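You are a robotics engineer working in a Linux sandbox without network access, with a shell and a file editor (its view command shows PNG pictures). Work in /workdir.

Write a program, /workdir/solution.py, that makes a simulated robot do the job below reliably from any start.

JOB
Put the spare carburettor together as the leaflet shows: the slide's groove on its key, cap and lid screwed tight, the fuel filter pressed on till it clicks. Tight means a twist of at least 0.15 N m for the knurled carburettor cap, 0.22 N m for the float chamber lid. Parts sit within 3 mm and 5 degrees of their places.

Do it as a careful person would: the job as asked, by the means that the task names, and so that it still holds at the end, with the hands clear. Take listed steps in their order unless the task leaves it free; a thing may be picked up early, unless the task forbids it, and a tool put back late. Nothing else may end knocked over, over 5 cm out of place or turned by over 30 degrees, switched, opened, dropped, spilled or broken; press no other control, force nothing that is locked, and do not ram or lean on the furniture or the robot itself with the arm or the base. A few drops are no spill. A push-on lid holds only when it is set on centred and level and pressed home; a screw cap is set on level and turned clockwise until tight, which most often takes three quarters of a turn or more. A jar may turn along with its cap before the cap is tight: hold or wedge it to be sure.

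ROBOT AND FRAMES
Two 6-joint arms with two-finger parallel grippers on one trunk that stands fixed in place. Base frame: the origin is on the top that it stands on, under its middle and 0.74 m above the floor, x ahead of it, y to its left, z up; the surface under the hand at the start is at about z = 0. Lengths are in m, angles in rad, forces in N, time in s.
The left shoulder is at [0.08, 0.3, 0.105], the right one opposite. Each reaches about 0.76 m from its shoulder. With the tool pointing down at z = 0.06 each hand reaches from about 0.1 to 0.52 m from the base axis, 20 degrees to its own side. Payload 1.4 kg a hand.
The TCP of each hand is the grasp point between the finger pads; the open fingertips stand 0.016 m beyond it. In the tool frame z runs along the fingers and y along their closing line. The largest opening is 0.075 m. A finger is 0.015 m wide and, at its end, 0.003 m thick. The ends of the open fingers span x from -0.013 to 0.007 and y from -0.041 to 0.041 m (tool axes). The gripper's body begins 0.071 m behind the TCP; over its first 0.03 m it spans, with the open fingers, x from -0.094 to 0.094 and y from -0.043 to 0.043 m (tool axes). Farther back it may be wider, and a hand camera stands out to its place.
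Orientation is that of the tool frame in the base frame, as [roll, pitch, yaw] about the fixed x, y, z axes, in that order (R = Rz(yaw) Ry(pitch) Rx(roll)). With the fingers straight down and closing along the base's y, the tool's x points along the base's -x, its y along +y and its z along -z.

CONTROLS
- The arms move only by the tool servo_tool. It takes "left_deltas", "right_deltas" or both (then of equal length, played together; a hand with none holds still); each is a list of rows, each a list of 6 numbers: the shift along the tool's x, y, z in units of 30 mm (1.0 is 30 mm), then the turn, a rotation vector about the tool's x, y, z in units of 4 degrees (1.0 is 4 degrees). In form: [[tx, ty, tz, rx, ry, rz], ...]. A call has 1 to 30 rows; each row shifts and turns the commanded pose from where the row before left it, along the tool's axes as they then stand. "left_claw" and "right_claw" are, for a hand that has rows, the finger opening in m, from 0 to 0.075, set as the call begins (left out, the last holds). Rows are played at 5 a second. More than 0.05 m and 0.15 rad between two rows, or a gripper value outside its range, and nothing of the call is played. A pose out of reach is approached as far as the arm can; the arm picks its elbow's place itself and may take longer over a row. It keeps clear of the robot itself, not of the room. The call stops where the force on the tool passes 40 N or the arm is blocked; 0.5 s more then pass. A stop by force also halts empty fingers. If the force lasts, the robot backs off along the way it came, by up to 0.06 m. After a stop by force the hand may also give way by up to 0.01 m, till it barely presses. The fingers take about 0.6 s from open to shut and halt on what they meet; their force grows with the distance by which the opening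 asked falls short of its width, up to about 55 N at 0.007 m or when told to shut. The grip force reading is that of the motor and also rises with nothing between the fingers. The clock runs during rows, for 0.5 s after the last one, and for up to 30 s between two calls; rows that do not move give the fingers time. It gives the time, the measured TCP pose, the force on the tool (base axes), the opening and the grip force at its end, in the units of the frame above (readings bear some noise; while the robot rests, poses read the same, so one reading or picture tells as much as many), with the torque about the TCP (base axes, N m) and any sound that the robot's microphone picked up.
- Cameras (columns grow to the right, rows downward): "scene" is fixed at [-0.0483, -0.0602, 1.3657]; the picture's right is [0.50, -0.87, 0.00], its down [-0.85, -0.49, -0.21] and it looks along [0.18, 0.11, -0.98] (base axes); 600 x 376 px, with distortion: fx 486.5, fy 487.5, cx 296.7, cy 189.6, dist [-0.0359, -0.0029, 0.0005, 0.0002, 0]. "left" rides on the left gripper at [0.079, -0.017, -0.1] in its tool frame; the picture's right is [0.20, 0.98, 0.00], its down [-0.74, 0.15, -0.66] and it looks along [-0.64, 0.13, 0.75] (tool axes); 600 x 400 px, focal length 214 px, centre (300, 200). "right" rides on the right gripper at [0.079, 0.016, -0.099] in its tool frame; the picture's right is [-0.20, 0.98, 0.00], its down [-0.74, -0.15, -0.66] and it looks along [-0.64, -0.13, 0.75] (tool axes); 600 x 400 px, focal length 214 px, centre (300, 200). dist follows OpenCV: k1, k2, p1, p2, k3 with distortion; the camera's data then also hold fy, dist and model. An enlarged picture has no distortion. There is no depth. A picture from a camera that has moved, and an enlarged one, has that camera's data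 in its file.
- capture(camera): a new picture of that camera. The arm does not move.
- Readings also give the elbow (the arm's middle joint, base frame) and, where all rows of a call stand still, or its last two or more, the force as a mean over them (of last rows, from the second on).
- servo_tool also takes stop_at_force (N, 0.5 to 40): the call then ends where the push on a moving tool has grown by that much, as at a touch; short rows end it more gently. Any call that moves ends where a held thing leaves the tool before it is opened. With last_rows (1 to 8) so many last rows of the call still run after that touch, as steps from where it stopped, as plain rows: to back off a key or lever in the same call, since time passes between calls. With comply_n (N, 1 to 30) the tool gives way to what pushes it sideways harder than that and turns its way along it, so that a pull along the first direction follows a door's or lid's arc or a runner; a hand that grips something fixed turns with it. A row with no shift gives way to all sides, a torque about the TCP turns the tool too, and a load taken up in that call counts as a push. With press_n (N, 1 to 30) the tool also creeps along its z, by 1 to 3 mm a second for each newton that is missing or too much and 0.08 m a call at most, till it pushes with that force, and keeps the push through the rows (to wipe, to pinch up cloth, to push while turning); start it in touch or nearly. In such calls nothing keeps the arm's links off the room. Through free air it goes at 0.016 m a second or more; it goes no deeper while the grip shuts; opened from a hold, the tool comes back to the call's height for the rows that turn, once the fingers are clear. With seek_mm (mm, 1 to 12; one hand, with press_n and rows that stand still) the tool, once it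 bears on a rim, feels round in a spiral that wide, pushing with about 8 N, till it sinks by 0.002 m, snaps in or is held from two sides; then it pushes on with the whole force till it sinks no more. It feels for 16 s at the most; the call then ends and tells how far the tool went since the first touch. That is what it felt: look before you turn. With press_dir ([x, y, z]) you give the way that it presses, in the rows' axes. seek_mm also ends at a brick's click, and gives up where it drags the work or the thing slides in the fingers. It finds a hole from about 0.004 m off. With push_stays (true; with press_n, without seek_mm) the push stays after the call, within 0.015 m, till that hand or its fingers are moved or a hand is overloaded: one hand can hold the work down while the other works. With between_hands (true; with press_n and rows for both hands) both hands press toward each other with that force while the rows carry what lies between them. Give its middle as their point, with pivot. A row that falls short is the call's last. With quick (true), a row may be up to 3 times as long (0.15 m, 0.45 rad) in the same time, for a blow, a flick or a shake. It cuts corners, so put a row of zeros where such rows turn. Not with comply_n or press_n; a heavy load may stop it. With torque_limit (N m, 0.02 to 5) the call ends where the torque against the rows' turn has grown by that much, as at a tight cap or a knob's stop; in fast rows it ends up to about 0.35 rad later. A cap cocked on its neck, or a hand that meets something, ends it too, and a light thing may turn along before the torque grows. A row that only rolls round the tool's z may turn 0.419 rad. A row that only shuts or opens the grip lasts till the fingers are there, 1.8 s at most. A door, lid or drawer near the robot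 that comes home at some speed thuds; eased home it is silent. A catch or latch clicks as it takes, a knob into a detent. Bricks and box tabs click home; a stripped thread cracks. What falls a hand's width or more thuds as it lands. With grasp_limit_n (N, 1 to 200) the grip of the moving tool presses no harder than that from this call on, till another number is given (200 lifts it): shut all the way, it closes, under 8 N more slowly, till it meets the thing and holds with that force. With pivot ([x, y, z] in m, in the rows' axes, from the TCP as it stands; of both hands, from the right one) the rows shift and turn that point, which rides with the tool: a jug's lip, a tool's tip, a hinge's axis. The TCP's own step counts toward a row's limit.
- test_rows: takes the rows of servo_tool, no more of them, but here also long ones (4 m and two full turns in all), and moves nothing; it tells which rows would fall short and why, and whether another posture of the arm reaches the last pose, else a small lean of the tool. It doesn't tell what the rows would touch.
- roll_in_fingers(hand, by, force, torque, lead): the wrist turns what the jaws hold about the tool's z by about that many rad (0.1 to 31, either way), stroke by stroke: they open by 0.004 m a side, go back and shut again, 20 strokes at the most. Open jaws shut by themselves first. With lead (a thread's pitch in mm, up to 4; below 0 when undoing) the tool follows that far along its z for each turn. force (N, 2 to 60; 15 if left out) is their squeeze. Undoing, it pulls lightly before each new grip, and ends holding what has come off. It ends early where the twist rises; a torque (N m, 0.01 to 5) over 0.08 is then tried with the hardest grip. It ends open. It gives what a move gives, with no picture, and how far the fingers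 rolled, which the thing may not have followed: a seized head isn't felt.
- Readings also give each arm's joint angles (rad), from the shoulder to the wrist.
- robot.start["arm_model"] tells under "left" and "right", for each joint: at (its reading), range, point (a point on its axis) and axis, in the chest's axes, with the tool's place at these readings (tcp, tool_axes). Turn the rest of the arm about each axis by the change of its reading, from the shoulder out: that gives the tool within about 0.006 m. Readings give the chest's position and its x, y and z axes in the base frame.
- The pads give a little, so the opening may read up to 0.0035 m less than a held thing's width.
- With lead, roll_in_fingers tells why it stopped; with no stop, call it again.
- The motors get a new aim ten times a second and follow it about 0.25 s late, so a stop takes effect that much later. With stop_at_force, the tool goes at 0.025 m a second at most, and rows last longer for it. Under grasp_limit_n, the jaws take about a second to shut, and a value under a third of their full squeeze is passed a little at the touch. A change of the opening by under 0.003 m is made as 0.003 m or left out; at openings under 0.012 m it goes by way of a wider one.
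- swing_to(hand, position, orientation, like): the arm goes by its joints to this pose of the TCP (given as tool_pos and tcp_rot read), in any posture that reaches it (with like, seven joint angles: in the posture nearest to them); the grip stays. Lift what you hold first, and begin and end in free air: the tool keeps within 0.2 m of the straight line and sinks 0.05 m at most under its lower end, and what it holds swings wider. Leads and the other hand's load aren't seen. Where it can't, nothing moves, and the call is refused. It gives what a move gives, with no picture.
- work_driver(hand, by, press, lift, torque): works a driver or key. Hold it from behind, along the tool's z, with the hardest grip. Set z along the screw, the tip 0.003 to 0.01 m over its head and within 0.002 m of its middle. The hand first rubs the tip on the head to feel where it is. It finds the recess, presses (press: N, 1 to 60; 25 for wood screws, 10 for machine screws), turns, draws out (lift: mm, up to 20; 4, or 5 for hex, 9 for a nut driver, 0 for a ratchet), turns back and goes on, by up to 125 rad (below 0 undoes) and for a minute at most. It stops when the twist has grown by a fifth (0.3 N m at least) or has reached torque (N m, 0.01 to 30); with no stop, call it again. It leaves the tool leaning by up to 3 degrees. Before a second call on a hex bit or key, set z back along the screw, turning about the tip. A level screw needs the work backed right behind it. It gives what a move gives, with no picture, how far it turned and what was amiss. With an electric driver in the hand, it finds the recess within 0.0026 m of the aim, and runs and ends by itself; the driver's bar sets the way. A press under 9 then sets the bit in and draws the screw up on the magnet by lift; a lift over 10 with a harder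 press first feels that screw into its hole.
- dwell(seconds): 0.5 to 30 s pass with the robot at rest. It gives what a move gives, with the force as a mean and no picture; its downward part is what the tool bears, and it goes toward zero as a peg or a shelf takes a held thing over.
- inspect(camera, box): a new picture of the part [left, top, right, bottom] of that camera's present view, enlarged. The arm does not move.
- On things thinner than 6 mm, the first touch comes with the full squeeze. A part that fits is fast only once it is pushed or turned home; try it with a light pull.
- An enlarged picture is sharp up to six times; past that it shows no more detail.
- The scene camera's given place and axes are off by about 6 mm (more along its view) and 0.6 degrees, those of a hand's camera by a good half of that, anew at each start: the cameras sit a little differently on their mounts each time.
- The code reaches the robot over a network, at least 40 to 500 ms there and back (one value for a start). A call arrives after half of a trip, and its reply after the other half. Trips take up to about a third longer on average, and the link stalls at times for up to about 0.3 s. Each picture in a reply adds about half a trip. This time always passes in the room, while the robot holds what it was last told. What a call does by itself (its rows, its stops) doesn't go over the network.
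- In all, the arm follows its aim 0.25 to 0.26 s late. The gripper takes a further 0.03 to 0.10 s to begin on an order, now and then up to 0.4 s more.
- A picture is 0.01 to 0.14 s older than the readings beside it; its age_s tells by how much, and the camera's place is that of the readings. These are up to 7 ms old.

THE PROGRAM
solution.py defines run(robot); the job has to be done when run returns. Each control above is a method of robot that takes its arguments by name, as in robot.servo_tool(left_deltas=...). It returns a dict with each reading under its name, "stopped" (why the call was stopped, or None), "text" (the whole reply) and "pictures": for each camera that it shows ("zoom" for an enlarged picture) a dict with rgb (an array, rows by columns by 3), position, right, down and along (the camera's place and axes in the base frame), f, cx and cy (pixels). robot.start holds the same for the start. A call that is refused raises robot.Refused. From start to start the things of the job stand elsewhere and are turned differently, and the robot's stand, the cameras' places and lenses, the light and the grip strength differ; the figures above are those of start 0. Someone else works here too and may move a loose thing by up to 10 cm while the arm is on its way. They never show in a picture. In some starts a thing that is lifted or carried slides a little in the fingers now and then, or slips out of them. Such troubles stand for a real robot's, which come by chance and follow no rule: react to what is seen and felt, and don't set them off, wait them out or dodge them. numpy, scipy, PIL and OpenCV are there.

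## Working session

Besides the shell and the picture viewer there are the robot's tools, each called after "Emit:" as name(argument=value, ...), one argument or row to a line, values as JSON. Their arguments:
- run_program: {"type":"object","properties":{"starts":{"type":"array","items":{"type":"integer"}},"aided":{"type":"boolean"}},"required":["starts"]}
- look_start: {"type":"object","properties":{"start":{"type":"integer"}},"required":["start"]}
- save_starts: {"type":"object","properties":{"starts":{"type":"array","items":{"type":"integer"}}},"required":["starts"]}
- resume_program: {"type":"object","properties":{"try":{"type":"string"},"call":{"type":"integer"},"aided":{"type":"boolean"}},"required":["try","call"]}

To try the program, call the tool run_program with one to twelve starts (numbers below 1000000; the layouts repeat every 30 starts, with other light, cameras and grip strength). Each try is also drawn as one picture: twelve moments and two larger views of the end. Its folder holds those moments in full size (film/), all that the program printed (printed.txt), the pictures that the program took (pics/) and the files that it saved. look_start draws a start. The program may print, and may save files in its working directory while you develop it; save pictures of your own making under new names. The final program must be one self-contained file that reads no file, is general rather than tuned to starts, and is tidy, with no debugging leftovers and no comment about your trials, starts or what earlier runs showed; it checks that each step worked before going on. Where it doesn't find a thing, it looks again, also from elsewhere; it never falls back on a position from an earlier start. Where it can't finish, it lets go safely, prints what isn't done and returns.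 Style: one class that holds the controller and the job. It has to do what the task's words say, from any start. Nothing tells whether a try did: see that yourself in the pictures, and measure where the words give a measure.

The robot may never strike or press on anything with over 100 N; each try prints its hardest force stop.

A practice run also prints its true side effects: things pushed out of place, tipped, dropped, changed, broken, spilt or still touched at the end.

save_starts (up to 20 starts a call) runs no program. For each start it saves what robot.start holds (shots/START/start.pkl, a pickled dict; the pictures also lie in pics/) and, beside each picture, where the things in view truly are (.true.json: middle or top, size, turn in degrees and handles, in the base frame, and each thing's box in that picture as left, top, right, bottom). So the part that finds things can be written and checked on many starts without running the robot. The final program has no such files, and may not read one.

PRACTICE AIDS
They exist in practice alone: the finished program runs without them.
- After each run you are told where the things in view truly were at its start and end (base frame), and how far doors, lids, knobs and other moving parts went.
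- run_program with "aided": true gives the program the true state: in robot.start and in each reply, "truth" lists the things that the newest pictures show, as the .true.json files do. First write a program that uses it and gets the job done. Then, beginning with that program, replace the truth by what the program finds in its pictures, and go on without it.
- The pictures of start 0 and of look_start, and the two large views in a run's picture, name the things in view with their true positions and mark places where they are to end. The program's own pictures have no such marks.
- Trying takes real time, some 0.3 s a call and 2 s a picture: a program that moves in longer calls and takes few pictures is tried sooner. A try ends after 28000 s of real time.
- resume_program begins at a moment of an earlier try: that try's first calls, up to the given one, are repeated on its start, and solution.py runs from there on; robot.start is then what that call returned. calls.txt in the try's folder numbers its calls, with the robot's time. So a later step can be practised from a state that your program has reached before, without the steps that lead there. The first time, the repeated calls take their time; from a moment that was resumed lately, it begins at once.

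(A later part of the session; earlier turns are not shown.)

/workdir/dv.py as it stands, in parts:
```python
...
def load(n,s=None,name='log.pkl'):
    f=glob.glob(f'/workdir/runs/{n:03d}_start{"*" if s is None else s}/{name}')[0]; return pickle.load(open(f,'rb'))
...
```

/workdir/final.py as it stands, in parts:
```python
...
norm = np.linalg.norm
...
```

Emit:
run_program(
  starts=[20,21,22,23,24],
)

```text
start 20: the program ran to its end; ended at 1305 s after 659 calls; force stops 0; side effects: none; picture: runs/051_start20/film.png
truly, at the start (base frame, m): spare carburettor middle [0.285, 0.027, 0.046], turned -90.0 degrees; throttle slide middle [0.412, 0.139, 0.017], turned -73.0 degrees; jet needle middle [0.385, 0.247, 0.033], turned -90.0 degrees; slide spring middle [0.457, 0.345, 0.005], turned -74.0 degrees; brass float middle [0.359, -0.16, 0.022], turned 17.0 degrees; red fibre washer middle [0.282, -0.341, 0.018], turned -78.0 degrees; knurled carburettor cap middle [0.204, 0.406, 0.013], turned 138.0 degrees; float chamber lid middle [0.258, -0.108, 0.013], turned -121.0 degrees; fuel filter middle [0.44, -0.328, 0.01], turned 124.0 degrees; slide parts board middle [0.345, 0.292, 0.023], turned -90.0 degrees; float parts board middle [0.317, -0.288, 0.01], turned -78.0 degrees; carburettor leaflet middle [0.627, 0.031, 0.133], turned -91.0 degrees
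truly, at the end (base frame, m): spare carburettor middle [0.285, 0.027, 0.046], turned -90.0 degrees; jet needle middle [0.285, 0.057, 0.054], turned -68.0 degrees; slide spring middle [0.285, 0.057, 0.079], turned -4.0 degrees; knurled carburettor cap middle [0.285, 0.057, 0.096], turned 48.0 degrees; float chamber lid middle [0.285, -0.005, 0.076], turned -114.0 degrees; fuel filter middle [0.285, -0.004, 0.104], turned 170.0 degrees; float parts board middle [0.317, -0.288, 0.01], turned -78.0 degrees; slide parts board middle [0.345, 0.292, 0.023], turned -90.0 degrees
The slide is fitted.
The needle is fitted.
The spring is fitted.
The cap bears a twist of 0.34 N m.
The cap is fitted.
The float is fitted.
The washer is fitted.
The lid bears a twist of 0.50 N m.
The lid is fitted.
The filter is fitted.
The carburettor is put together.

start 21: the program ran to its end; ended at 1353 s after 627 calls; force stops 0; side effects: none; picture: runs/051_start21/film.png
truly, at the start (base frame, m): spare carburettor middle [0.285, 0.027, 0.046], turned -90.0 degrees; jet needle middle [0.393, 0.265, 0.033], turned -88.0 degrees; slide spring middle [0.47, 0.365, 0.005], turned -98.0 degrees; brass float middle [0.271, -0.097, 0.018], turned 119.0 degrees; red fibre washer middle [0.239, -0.296, 0.018], turned -95.0 degrees; knurled carburettor cap middle [0.195, 0.226, 0.013], turned -178.0 degrees; float chamber lid middle [0.392, -0.363, 0.018], turned -97.0 degrees; fuel filter middle [0.376, -0.286, 0.019], turned 79.0 degrees; slide parts board middle [0.351, 0.308, 0.023], turned -88.0 degrees; float parts board middle [0.288, -0.255, 0.01], turned -95.0 degrees; carburettor leaflet middle [0.58, 0.049, 0.133], turned -86.0 degrees
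truly, at the end (base frame, m): spare carburettor middle [0.285, 0.027, 0.046], turned -90.0 degrees; throttle slide middle [0.285, 0.057, 0.067], turned -88.0 degrees; jet needle middle [0.285, 0.057, 0.054], turned -121.0 degrees; slide spring middle [0.284, 0.057, 0.079], turned -89.0 degrees; knurled carburettor cap middle [0.285, 0.057, 0.096], turned -81.0 degrees; float chamber lid middle [0.285, -0.005, 0.076], turned 43.0 degrees; fuel filter middle [0.284, -0.005, 0.104], turned 169.0 degrees; slide parts board middle [0.351, 0.308, 0.023], turned -88.0 degrees; float parts board middle [0.288, -0.255, 0.01], turned -95.0 degrees; carburettor leaflet middle [0.58, 0.049, 0.133], turned -86.0 degrees
The slide is fitted.
The needle is fitted.
The spring is fitted.
The cap bears a twist of 0.39 N m.
The cap is fitted.
The float is fitted.
The washer is fitted.
The lid bears a twist of 0.47 N m.
The lid is fitted.
The filter is fitted.
The carburettor is put together.

start 22: the program ran to its end; ended at 1413 s after 794 calls; force stops 0; side effects: none; picture: runs/051_start22/film.png
truly, at the start (base frame, m): spare carburettor middle [0.285, -0.073, 0.046], turned -90.0 degrees; throttle slide middle [0.354, 0.225, 0.026], turned -127.0 degrees; slide spring middle [0.222, 0.195, 0.022], turned -166.0 degrees; brass float middle [0.281, -0.234, 0.018], turned -89.0 degrees; knurled carburettor cap middle [0.474, 0.279, 0.013], turned -144.0 degrees; float chamber lid middle [0.241, -0.352, 0.022], turned 34.0 degrees; fuel filter middle [0.472, -0.396, 0.01], turned -151.0 degrees; slide parts board middle [0.262, 0.246, 0.023], turned -88.0 degrees; float parts board middle [0.275, -0.381, 0.01], turned -80.0 degrees; carburettor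 leaflet middle [0.585, -0.077, 0.133], turned -80.0 degrees
truly, at the end (base frame, m): spare carburettor middle [0.285, -0.073, 0.046], turned -90.0 degrees; knurled carburettor cap middle [0.285, -0.043, 0.096], turned 154.0 degrees; float chamber lid middle [0.285, -0.105, 0.076], turned 57.0 degrees; fuel filter middle [0.284, -0.105, 0.104], turned 169.0 degrees; float parts board middle [0.275, -0.381, 0.01], turned -80.0 degrees; slide parts board middle [0.263, 0.245, 0.023], turned -88.0 degrees; carburettor leaflet middle [0.585, -0.077, 0.133], turned -80.0 degrees
The slide is fitted.
The needle is fitted.
The spring is fitted.
The cap bears a twist of 0.33 N m.
The cap is fitted.
The float is fitted.
The washer is fitted.
The lid bears a twist of 0.51 N m.
The lid is fitted.
The filter is fitted.
The carburettor is put together.

start 23: the program ran to its end; ended at 1194 s after 610 calls; force stops 0; side effects: none; picture: runs/051_start23/film.png
truly, at the start (base frame, m): spare carburettor middle [0.235, 0.127, 0.046], turned -90.0 degrees; throttle slide middle [0.372, 0.546, 0.017], turned -20.0 degrees; slide spring middle [0.162, 0.372, 0.013], turned -179.0 degrees; brass float middle [0.138, -0.104, 0.018], turned 48.0 degrees; red fibre washer middle [0.243, -0.192, 0.018], turned -93.0 degrees; knurled carburettor cap middle [0.247, 0.397, 0.022], turned 174.0 degrees; float chamber lid middle [0.364, -0.001, 0.013], turned -85.0 degrees; fuel filter middle [0.426, 0.004, 0.01], turned 30.0 degrees; slide parts board middle [0.288, 0.41, 0.023], turned -92.0 degrees; float parts board middle [0.29, -0.149, 0.01], turned -93.0 degrees; carburettor leaflet middle [0.572, 0.112, 0.133], turned -91.0 degrees
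truly, at the end (base frame, m): spare carburettor middle [0.235, 0.127, 0.046], turned -90.0 degrees; throttle slide middle [0.235, 0.157, 0.067], turned -90.0 degrees; jet needle middle [0.235, 0.157, 0.054], turned -102.0 degrees; knurled carburettor cap middle [0.235, 0.157, 0.096], turned -17.0 degrees; float chamber lid middle [0.235, 0.095, 0.076], turned -140.0 degrees; fuel filter middle [0.235, 0.095, 0.104], turned -48.0 degrees; slide parts board middle [0.288, 0.41, 0.023], turned -92.0 degrees; float parts board middle [0.29, -0.149, 0.01], turned -93.0 degrees; carburettor leaflet middle [0.572, 0.112, 0.133], turned -91.0 degrees
The slide is fitted.
The needle is fitted.
The spring is fitted.
The cap bears a twist of 0.40 N m.
The cap is fitted.
The float is fitted.
The washer is fitted.
The lid bears a twist of 0.54 N m.
The lid is fitted.
The filter is fitted.
The carburettor is put together.

start 24: the program ran to its end; ended at 1395 s after 761 calls; force stops 0; side effects: none; picture: runs/051_start24/film.png
truly, at the start (base frame, m): spare carburettor middle [0.235, -0.023, 0.046], turned -90.0 degrees; throttle slide middle [0.179, 0.297, 0.026], turned -115.0 degrees; slide spring middle [0.324, 0.196, 0.022], turned 7.0 degrees; brass float middle [0.139, -0.195, 0.018], turned -67.0 degrees; red fibre washer middle [0.25, -0.333, 0.018], turned -90.0 degrees; knurled carburettor cap middle [0.399, 0.326, 0.013], turned 58.0 degrees; float chamber lid middle [0.347, -0.203, 0.022], turned -23.0 degrees; fuel filter middle [0.254, -0.416, 0.01], turned 97.0 degrees; float parts board middle [0.295, -0.288, 0.01], turned -90.0 degrees; slide parts board middle [0.246, 0.274, 0.023], turned -92.0 degrees; carburettor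 leaflet middle [0.56, -0.044, 0.133], turned -92.0 degrees
truly, at the end (base frame, m): spare carburettor middle [0.235, -0.023, 0.046], turned -90.0 degrees; knurled carburettor cap middle [0.235, 0.007, 0.096], turned -133.0 degrees; float chamber lid middle [0.235, -0.055, 0.076], turned -95.0 degrees; fuel filter middle [0.235, -0.055, 0.104], turned -169.0 degrees; float parts board middle [0.295, -0.288, 0.01], turned -90.0 degrees; slide parts board middle [0.246, 0.274, 0.023], turned -92.0 degrees; carburettor leaflet middle [0.56, -0.044, 0.133], turned -92.0 degrees
The slide is fitted.
The needle is fitted.
The spring is fitted.
The cap bears a twist of 0.34 N m.
The cap is fitted.
The float is fitted.
The washer is fitted.
The lid bears a twist of 0.51 N m.
The lid is fitted.
The filter is fitted.
The carburettor is put together.
```

```bash
cd /workdir; ls runs/051_start22; ls runs/051_start22/pics | wc -l; ls runs/051_start22/pics | tail -6; cat runs/051_start22/pics/$(ls runs/051_start22/pics | tail -2 | head -1) | head -c 700; echo; tail -5 runs/051_start22/calls.txt
```

```text
calls.txt
film
film.png
pics
printed.txt
solution.py
342
831_zoom.json
831_zoom.png
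832_zoom.json
832_zoom.png
851_zoom.json
851_zoom.png
{"position": [0.1494, -0.1238, 0.077], "right": [-0.0874, 0.9766, -0.1966], "down": [-0.2901, 0.1638, 0.9429], "along": [0.953, 0.1395, 0.269], "f": 823.9, "cx": 296.2, "cy": 288.5, "age_s": 0.037}
790 1398.2 s inspect
791 1400.7 s servo_tool
792 1402.6 s servo_tool
793 1409.4 s servo_tool
794 1412.8 s servo_tool
```

View /workdir/runs/051_start22/film.png

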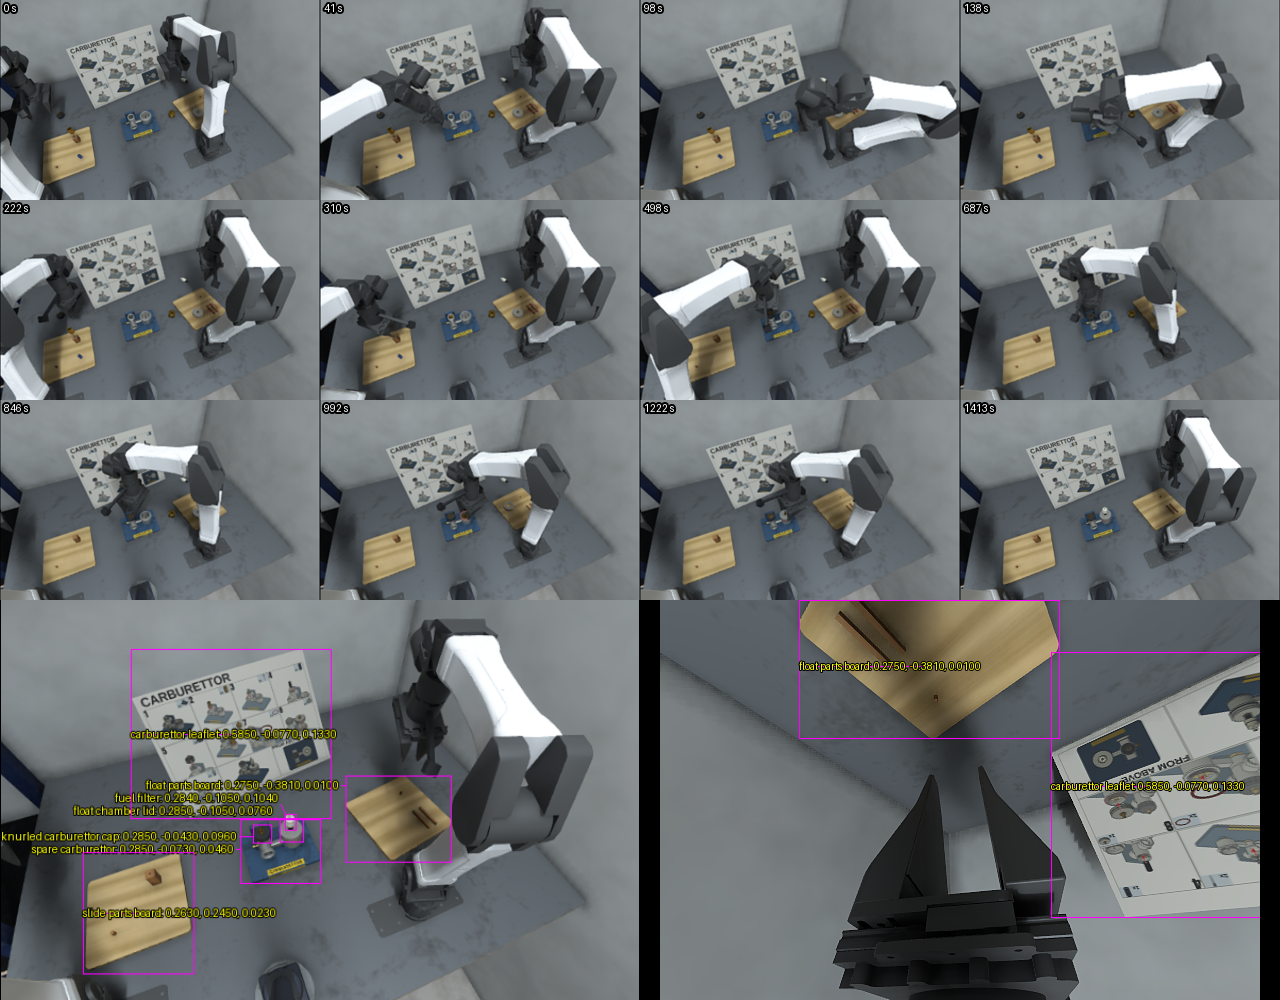

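```bash
cd /workdir; cat > ver.py <<'E'
import sys,glob,json,re,numpy as np,cv2
run=int(sys.argv[1]); rows=[]
for s in sys.argv[2:]:
    d=f'runs/{run:03d}_start{s}'; fs=sorted(glob.glob(d+'/pics/*_zoom.json'),key=lambda f:int(f.split('/')[-1].split('_')[0]))
    ids=[int(f.split('/')[-1].split('_')[0]) for f in fs]; J=[json.load(open(f)) for f in fs]
    pairs=[k for k in range(1,len(fs)) if ids[k]-ids[k-1]==1 and np.allclose(J[k]['position'],J[k-1]['position'],atol=2e-4)]
    last=[k for k,n in zip(pairs,pairs[1:]+[None]) if k+1<len(fs) and k+2 not in pairs and np.linalg.norm(np.subtract(J[k+1]['position'],J[k]['position']))>.07]
    ims=[]
    for k in last:
        im=cv2.imread(fs[k].replace('.json','.png'))[:,100:500]; im=cv2.resize(im,(200,200),interpolation=cv2.INTER_AREA)
        cv2.putText(im,f'{s}:{ids[k]}',(2,12),0,.45,(0,255,255),1); ims.append(im)
    while len(ims)%7: ims.append(np.zeros((200,200,3),np.uint8))
    rows+=[np.hstack(ims[i:i+7]) for i in range(0,len(ims),7)]
cv2.imwrite('v/a.png',np.vstack(rows))
E
python3 ver.py 51 20 21 22 23 24
```

```text
(no output)
```

View /workdir/v/a.png

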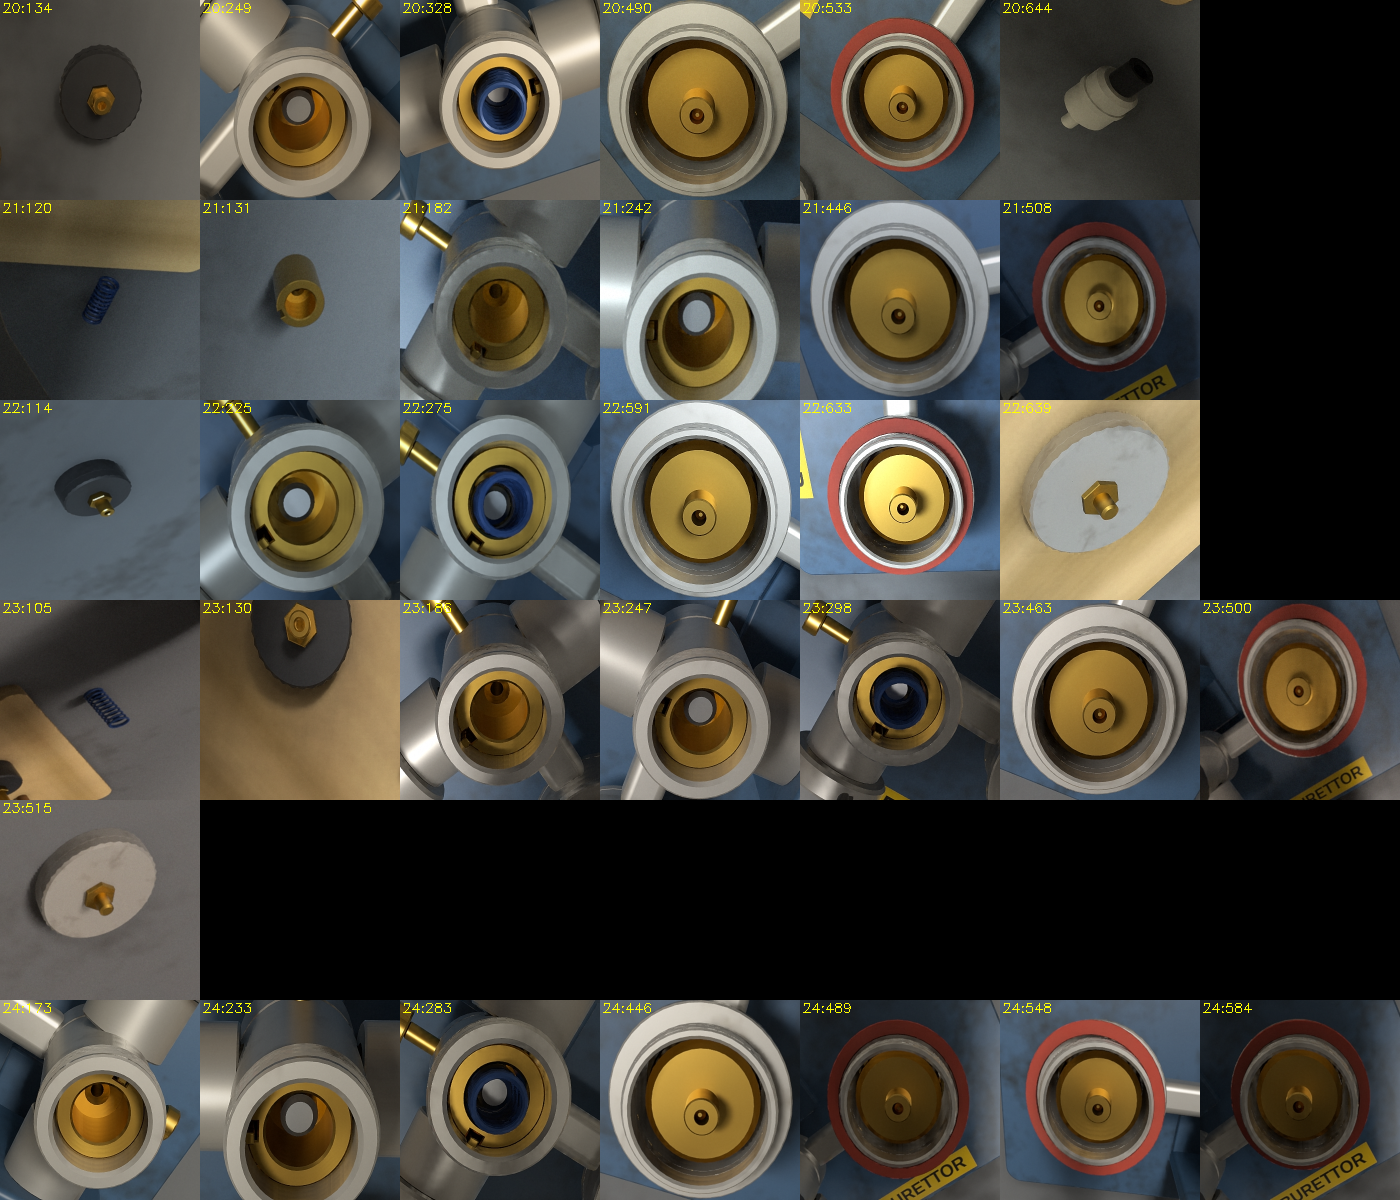

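Emit:
run_program(
  starts=[25,26,27,28,29],
)

```text
start 25: the program ran to its end; ended at 1569 s after 711 calls; force stops 0; side effects: none; picture: runs/052_start25/film.png
truly, at the start (base frame, m): spare carburettor middle [0.235, -0.023, 0.046], turned -90.0 degrees; throttle slide middle [0.156, 0.27, 0.017], turned -151.0 degrees; jet needle middle [0.346, 0.236, 0.033], turned -81.0 degrees; slide spring middle [0.408, 0.113, 0.013], turned 53.0 degrees; brass float middle [0.135, -0.228, 0.018], turned -80.0 degrees; red fibre washer middle [0.245, -0.35, 0.018], turned -90.0 degrees; knurled carburettor cap middle [0.379, 0.174, 0.019], turned -35.0 degrees; float chamber lid middle [0.262, -0.197, 0.02], turned 153.0 degrees; fuel filter middle [0.22, -0.264, 0.019], turned -90.0 degrees; slide parts board middle [0.3, 0.274, 0.023], turned -81.0 degrees; float parts board middle [0.29, -0.305, 0.01], turned -90.0 degrees; carburettor leaflet middle [0.549, 0.082, 0.133], turned -87.0 degrees
truly, at the end (base frame, m): spare carburettor middle [0.235, -0.023, 0.046], turned -90.0 degrees; knurled carburettor cap middle [0.235, 0.007, 0.096], turned -92.0 degrees; float chamber lid middle [0.235, -0.055, 0.076], turned 69.0 degrees; fuel filter middle [0.235, -0.055, 0.104], turned -59.0 degrees; float parts board middle [0.29, -0.305, 0.01], turned -90.0 degrees; slide parts board middle [0.3, 0.274, 0.023], turned -81.0 degrees; carburettor leaflet middle [0.549, 0.082, 0.133], turned -87.0 degrees
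The slide is fitted.
The needle is fitted.
The spring is fitted.
The cap bears a twist of 0.34 N m.
The cap is fitted.
The float is fitted.
The washer is fitted.
The lid bears a twist of 0.50 N m.
The lid is fitted.
The filter is fitted.
The carburettor is put together.

start 26: the program ran to its end; ended at 1324 s after 653 calls; force stops 0; side effects: none; picture: runs/052_start26/film.png
truly, at the start (base frame, m): spare carburettor middle [0.285, 0.127, 0.046], turned -90.0 degrees; throttle slide middle [0.373, 0.491, 0.026], turned -29.0 degrees; slide spring middle [0.213, 0.483, 0.013], turned 116.0 degrees; brass float middle [0.186, -0.079, 0.018], turned 63.0 degrees; red fibre washer middle [0.289, -0.204, 0.018], turned -91.0 degrees; knurled carburettor cap middle [0.191, 0.415, 0.013], turned 111.0 degrees; float chamber lid middle [0.408, -0.174, 0.022], turned 67.0 degrees; fuel filter middle [0.332, -0.258, 0.019], turned 104.0 degrees; float parts board middle [0.335, -0.16, 0.01], turned -91.0 degrees; slide parts board middle [0.369, 0.428, 0.023], turned -102.0 degrees
truly, at the end (base frame, m): spare carburettor middle [0.285, 0.127, 0.046], turned -90.0 degrees; throttle slide middle [0.285, 0.157, 0.067], turned -91.0 degrees; jet needle middle [0.285, 0.157, 0.054], turned -121.0 degrees; slide spring middle [0.285, 0.156, 0.079], turned 16.0 degrees; knurled carburettor cap middle [0.285, 0.157, 0.096], turned -68.0 degrees; float chamber lid middle [0.285, 0.095, 0.076], turned 123.0 degrees; fuel filter middle [0.284, 0.095, 0.104], turned 168.0 degrees; slide parts board middle [0.37, 0.428, 0.023], turned -102.0 degrees; float parts board middle [0.335, -0.16, 0.01], turned -91.0 degrees; carburettor leaflet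 middle [0.601, 0.127, 0.133], turned -91.0 degrees
The slide is fitted.
The needle is fitted.
The spring is fitted.
The cap bears a twist of 0.32 N m.
The cap is fitted.
The float is fitted.
The washer is fitted.
The lid bears a twist of 0.41 N m.
The lid is fitted.
The filter is fitted.
The carburettor is put together.

start 27: the program did not end by itself; ended at 7796 s after 5568 calls; force stops 151, the hardest at 50 N; side effects: cb filter is still touched; cb top is still touched; picture: runs/052_start27/film.png
truly, at the start (base frame, m): spare carburettor middle [0.235, 0.077, 0.046], turned -90.0 degrees; throttle slide middle [0.418, 0.349, 0.026], turned 115.0 degrees; jet needle middle [0.364, 0.303, 0.033], turned -93.0 degrees; slide spring middle [0.355, 0.207, 0.013], turned 115.0 degrees; brass float middle [0.14, -0.223, 0.018], turned -53.0 degrees; red fibre washer middle [0.246, -0.212, 0.018], turned -94.0 degrees; knurled carburettor cap middle [0.346, 0.357, 0.022], turned -83.0 degrees; float chamber lid middle [0.347, -0.079, 0.022], turned 24.0 degrees; fuel filter middle [0.142, -0.092, 0.01], turned -82.0 degrees; slide parts board middle [0.326, 0.351, 0.023], turned -93.0 degrees; float parts board middle [0.294, -0.17, 0.01], turned -94.0 degrees; carburettor leaflet middle [0.562, 0.103, 0.133], turned -85.0 degrees
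truly, at the end (base frame, m): spare carburettor middle [0.233, 0.075, 0.046], turned -88.0 degrees; throttle slide middle [0.232, 0.106, 0.067], turned -89.0 degrees; jet needle middle [0.233, 0.106, 0.054], turned -143.0 degrees; knurled carburettor cap middle [0.232, 0.105, 0.097], turned 13.0 degrees; float chamber lid middle [0.234, 0.043, 0.076], turned 33.0 degrees; fuel filter middle [0.237, 0.044, 0.114], turned 153.0 degrees; float parts board middle [0.294, -0.17, 0.01], turned -94.0 degrees; carburettor leaflet middle [0.562, 0.103, 0.133], turned -85.0 degrees; slide parts board middle [0.327, 0.35, 0.023], turned -93.0 degrees
The slide is fitted.
The needle is fitted.
The spring is fitted.
The cap bears a twist of 0.41 N m.
The cap is fitted.
The float is fitted.
The washer is fitted.
The lid bears a twist of 0.55 N m.
The lid is fitted.

start 28: the program ran to its end; ended at 1694 s after 755 calls; force stops 1, the hardest at 40 N; side effects: none; picture: runs/052_start28/film.png
truly, at the start (base frame, m): spare carburettor middle [0.285, 0.027, 0.046], turned -90.0 degrees; throttle slide middle [0.389, 0.138, 0.017], turned 61.0 degrees; jet needle middle [0.385, 0.247, 0.033], turned -90.0 degrees; slide spring middle [0.326, 0.429, 0.013], turned -138.0 degrees; brass float middle [0.447, -0.365, 0.016], turned 44.0 degrees; red fibre washer middle [0.293, -0.282, 0.018], turned -90.0 degrees; knurled carburettor cap middle [0.48, 0.279, 0.013], turned 122.0 degrees; float chamber lid middle [0.196, -0.203, 0.013], turned -167.0 degrees; fuel filter middle [0.271, -0.373, 0.01], turned -100.0 degrees; slide parts board middle [0.345, 0.292, 0.023], turned -90.0 degrees; float parts board middle [0.338, -0.237, 0.01], turned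 -90.0 degrees; carburettor leaflet middle [0.6, -0.03, 0.133], turned -92.0 degrees
truly, at the end (base frame, m): spare carburettor middle [0.284, 0.026, 0.046], turned -90.0 degrees; slide spring middle [0.285, 0.056, 0.079], turned 68.0 degrees; knurled carburettor cap middle [0.284, 0.056, 0.096], turned -34.0 degrees; float chamber lid middle [0.284, -0.006, 0.076], turned 162.0 degrees; fuel filter middle [0.285, -0.006, 0.104], turned 175.0 degrees; slide parts board middle [0.345, 0.292, 0.023], turned -90.0 degrees; float parts board middle [0.338, -0.237, 0.01], turned -90.0 degrees
The slide is fitted.
The needle is fitted.
The spring is fitted.
The cap bears a twist of 0.35 N m.
The cap is fitted.
The float is fitted.
The washer is fitted.
The lid bears a twist of 0.48 N m.
The lid is fitted.
The filter is fitted.
The carburettor is put together.

start 29: the program ran to its end; ended at 1217 s after 584 calls; force stops 0; side effects: none; picture: runs/052_start29/film.png
truly, at the start (base frame, m): spare carburettor middle [0.285, 0.077, 0.046], turned -90.0 degrees; throttle slide middle [0.291, 0.298, 0.026], turned 35.0 degrees; jet needle middle [0.424, 0.299, 0.033], turned -93.0 degrees; slide spring middle [0.455, 0.343, 0.022], turned 77.0 degrees; brass float middle [0.192, -0.176, 0.018], turned -121.0 degrees; red fibre washer middle [0.3, -0.233, 0.018], turned -90.0 degrees; knurled carburettor cap middle [0.312, 0.405, 0.022], turned -93.0 degrees; float chamber lid middle [0.221, -0.268, 0.013], turned 8.0 degrees; fuel filter middle [0.376, -0.194, 0.019], turned 136.0 degrees; slide parts board middle [0.387, 0.346, 0.023], turned -93.0 degrees; float parts board middle [0.345, -0.188, 0.01], turned -90.0 degrees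; carburettor leaflet middle [0.592, -0.02, 0.133], turned -88.0 degrees
truly, at the end (base frame, m): spare carburettor middle [0.285, 0.077, 0.046], turned -90.0 degrees; throttle slide middle [0.285, 0.107, 0.067], turned -87.0 degrees; jet needle middle [0.285, 0.107, 0.054], turned -111.0 degrees; slide spring middle [0.285, 0.107, 0.079], turned -21.0 degrees; red fibre washer middle [0.286, 0.045, 0.063], turned -138.0 degrees; knurled carburettor cap middle [0.285, 0.107, 0.096], turned -138.0 degrees; float chamber lid middle [0.285, 0.045, 0.076], turned -12.0 degrees; fuel filter middle [0.285, 0.045, 0.104], turned -61.0 degrees; slide parts board middle [0.387, 0.346, 0.023], turned -93.0 degrees; float parts board middle [0.345, -0.188, 0.01], turned -90.0 degrees
The slide is fitted.
The needle is fitted.
The spring is fitted.
The cap bears a twist of 0.40 N m.
The cap is fitted.
The float is fitted.
The washer is fitted.
The lid bears a twist of 0.53 N m.
The lid is fitted.
The filter is fitted.
The carburettor is put together.
```

```bash
cd /workdir; cmp solution.py final.py && echo same; cp final.py final_v1.py; ls runs/052_start27; ls runs/052_start27/pics | wc -l; awk '{print $1,$2,$4}' runs/052_start27/calls.txt | sed -n '520,760p' | awk '{printf "%s:%s%s ", $1, $2, ($3=="inspect"?"I":"")} END {print ""}'; tail -2 runs/052_start27/calls.txt
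```

```text
same
calls.txt
film
film.png
pics
printed.txt
solution.py
1968
520:1009.0 521:1014.6 522:1016.3 523:1022.1 524:1022.2I 525:1023.6 526:1024.8 527:1026.1 528:1027.9 529:1033.5 530:1035.6 531:1041.6 532:1041.7I 533:1043.1 534:1044.3 535:1045.5 536:1047.4 537:1053.6 538:1054.8 539:1056.4 540:1062.2 541:1062.3I 542:1063.8 543:1065.0 544:1066.2 545:1068.0 546:1069.0 547:1070.3 548:1071.5 549:1072.7 550:1074.1 551:1075.9 552:1082.7 553:1084.5 554:1090.3 555:1090.4I 556:1098.0 557:1099.7 558:1106.5 559:1109.7 560:1109.8I 561:1111.8 562:1113.0 563:1114.3 564:1114.4I 565:1116.0 566:1117.2 567:1118.4 568:1120.8 569:1123.4 570:1123.5I 571:1131.0 572:1132.2 573:1132.3I 574:1132.6I 575:1134.5 576:1135.8 577:1137.0 578:1137.1I 579:1137.4I 580:1139.3 581:1140.5 582:1141.7 583:1142.8 584:1143.8 585:1144.8 586:1145.8 587:1146.8 588:1147.8 589:1149.3 590:1150.7 591:1152.1 592:1153.5 593:1155.0 594:1156.4 595:1157.8 596:1159.2 597:1160.7 598:1162.1 599:1163.5 600:1164.4 601:1167.3 602:1167.4I 603:1169.8 604:1169.9I 605:1170.2I 606:1172.5 607:1173.7 608:1174.9 609:1175.0I 610:1175.3I 611:1177.4 612:1178.4 613:1179.4 614:1180.4 615:1181.5 616:1182.5 617:1183.5 618:1184.9 619:1186.3 620:1187.8 621:1189.2 622:1190.6 623:1192.0 624:1193.5 625:1194.9 626:1196.3 627:1197.7 628:1198.8 629:1201.6 630:1201.7I 631:1204.0 632:1204.1I 633:1204.4I 634:1206.7 635:1207.9 636:1209.1 637:1209.2I 638:1209.6I 639:1211.5 640:1212.8 641:1214.0 642:1215.0 643:1216.1 644:1217.1 645:1218.1 646:1219.1 647:1220.2 648:1221.6 649:1223.0 650:1224.4 651:1225.9 652:1227.3 653:1228.7 654:1230.1 655:1231.6 656:1232.5 657:1235.4 658:1235.5I 659:1237.9 660:1238.0I 661:1238.4I 662:1240.7 663:1241.9 664:1243.1 665:1243.2I 666:1243.6I 667:1245.7 668:1246.9 669:1248.1 670:1249.1 671:1250.2 672:1251.2 673:1252.3 674:1253.3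 675:1254.3 676:1255.7 677:1257.2 678:1258.6 679:1260.0 680:1261.4 681:1262.8 682:1264.3 683:1265.7 684:1267.1 685:1268.5 686:1270.0 687:1270.8 688:1273.6 689:1273.7I 690:1276.1 691:1276.2I 692:1276.5I 693:1278.8 694:1280.0 695:1280.1I 696:1280.5I 697:1282.5 698:1283.7 699:1285.0 700:1286.0 701:1287.0 702:1288.0 703:1289.0 704:1290.0 705:1291.1 706:1292.5 707:1293.9 708:1295.3 709:1296.8 710:1298.2 711:1299.6 712:1301.0 713:1302.5 714:1303.9 715:1305.0 716:1307.8 717:1307.9I 718:1310.4 719:1311.7 720:1311.8I 721:1312.1I 722:1314.1 723:1315.3 724:1316.5 725:1316.7I 726:1317.0I 727:1319.0 728:1320.2 729:1321.4 730:1322.4 731:1323.5 732:1324.5 733:1325.5 734:1326.5 735:1327.5 736:1329.0 737:1330.4 738:1331.8 739:1333.2 740:1334.7 741:1336.1 742:1337.5 743:1338.9 744:1340.4 745:1341.8 746:1343.2 747:1344.2 748:1347.0 749:1347.1I 750:1349.7 751:1349.8I 752:1350.1I 753:1352.4 754:1353.6 755:1354.8 756:1354.9I 757:1355.3I 758:1357.3 759:1358.5 760:1359.8 
5567 7794.7 s servo_tool
5568 7796.1 s servo_tool
```

View /workdir/runs/052_start27/film.png

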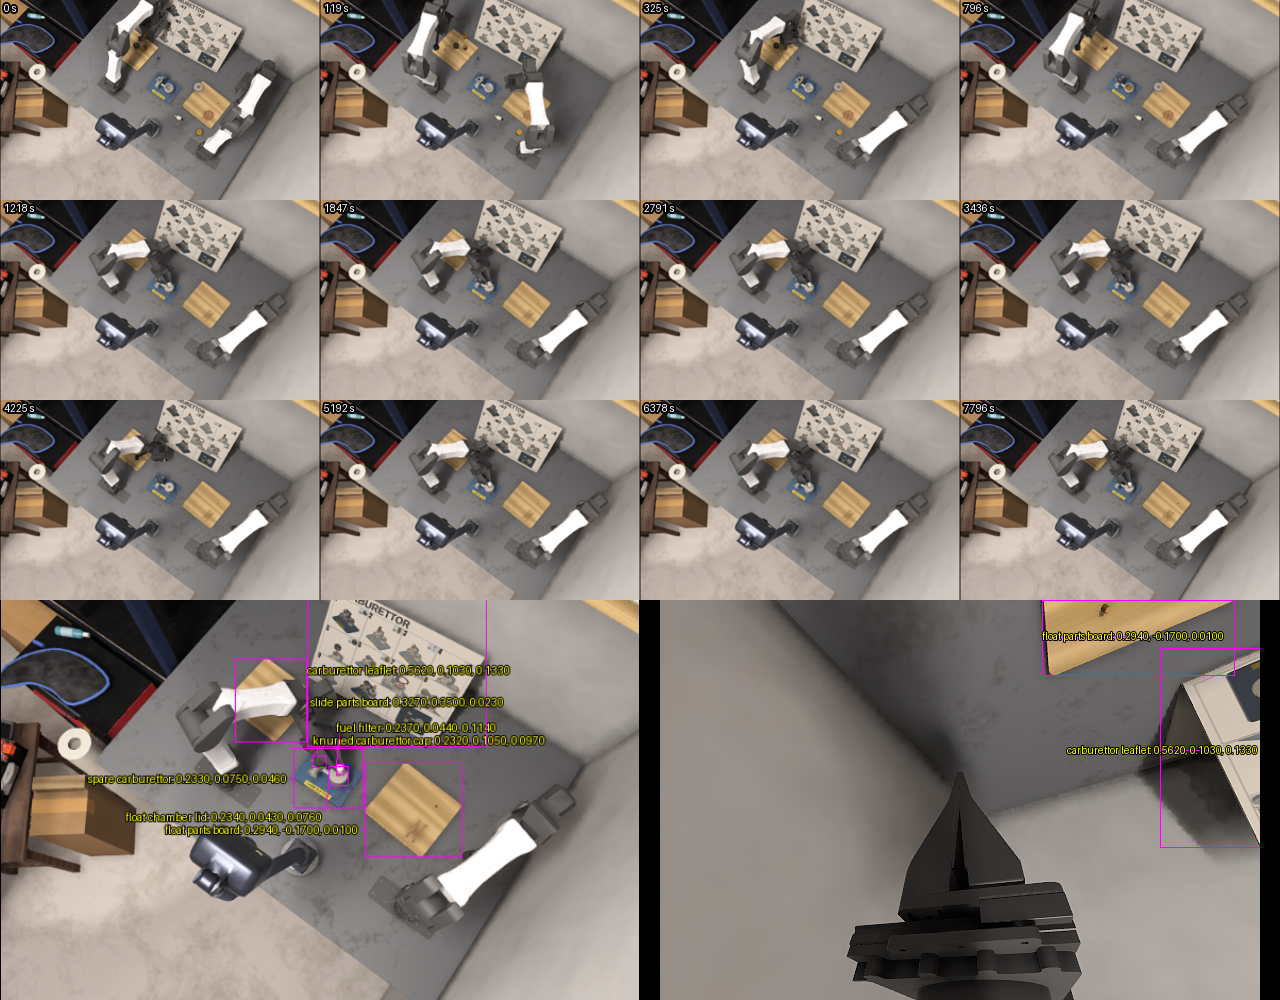

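```bash
cd /workdir; ls runs/052_start27/film; python3 - <<'E'
import glob,cv2,numpy as np
fs=sorted(glob.glob('runs/052_start27/pics/*_zoom.png'),key=lambda f:int(f.split('/')[-1].split('_')[0]))
ids=[int(f.split('/')[-1].split('_')[0]) for f in fs]
sel=[f for f,i in zip(fs,ids) if 612<=i<=670]; print([f.split('/')[-1] for f in sel])
ims=[]
for f in sel[:9]:
    im=cv2.resize(cv2.imread(f),(420,280),interpolation=cv2.INTER_AREA); cv2.putText(im,f.split('/')[-1],(2,12),0,.45,(0,255,255),1); ims.append(im)
while len(ims)%3: ims.append(0*ims[0])
cv2.imwrite('v/a.png',np.vstack([np.hstack(ims[i:i+3]) for i in range(0,len(ims),3)]))
E
```

```text
00_0s.png
01_119s.png
02_325s.png
03_796s.png
04_1218s.png
05_1847s.png
06_2791s.png
07_3436s.png
08_4225s.png
09_5192s.png
10_6378s.png
11_7796s.png
['614_zoom.png', '618_zoom.png', '624_zoom.png', '627_zoom.png', '628_zoom.png', '632_zoom.png', '633_zoom.png', '657_zoom.png', '659_zoom.png', '660_zoom.png', '664_zoom.png', '665_zoom.png']
```

View /workdir/v/a.png

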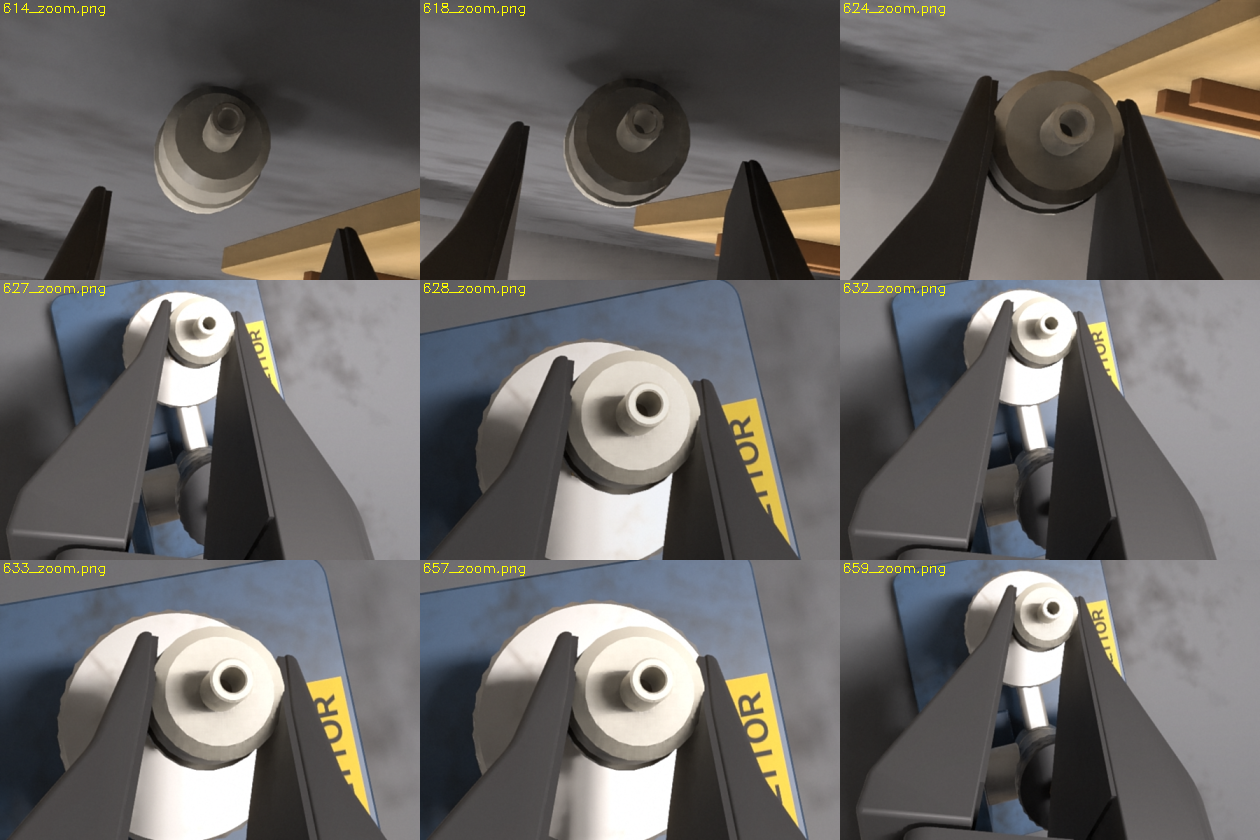

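Emit:
save_starts(
  starts=[27,28,24],
)

```text
shots/27: start.pkl, pics/000_scene.true.json, pics/000_right.true.json, pics/000_left.true.json
shots/28: start.pkl, pics/000_scene.true.json, pics/000_right.true.json, pics/000_left.true.json
shots/24: start.pkl, pics/000_scene.true.json, pics/000_right.true.json, pics/000_left.true.json
```

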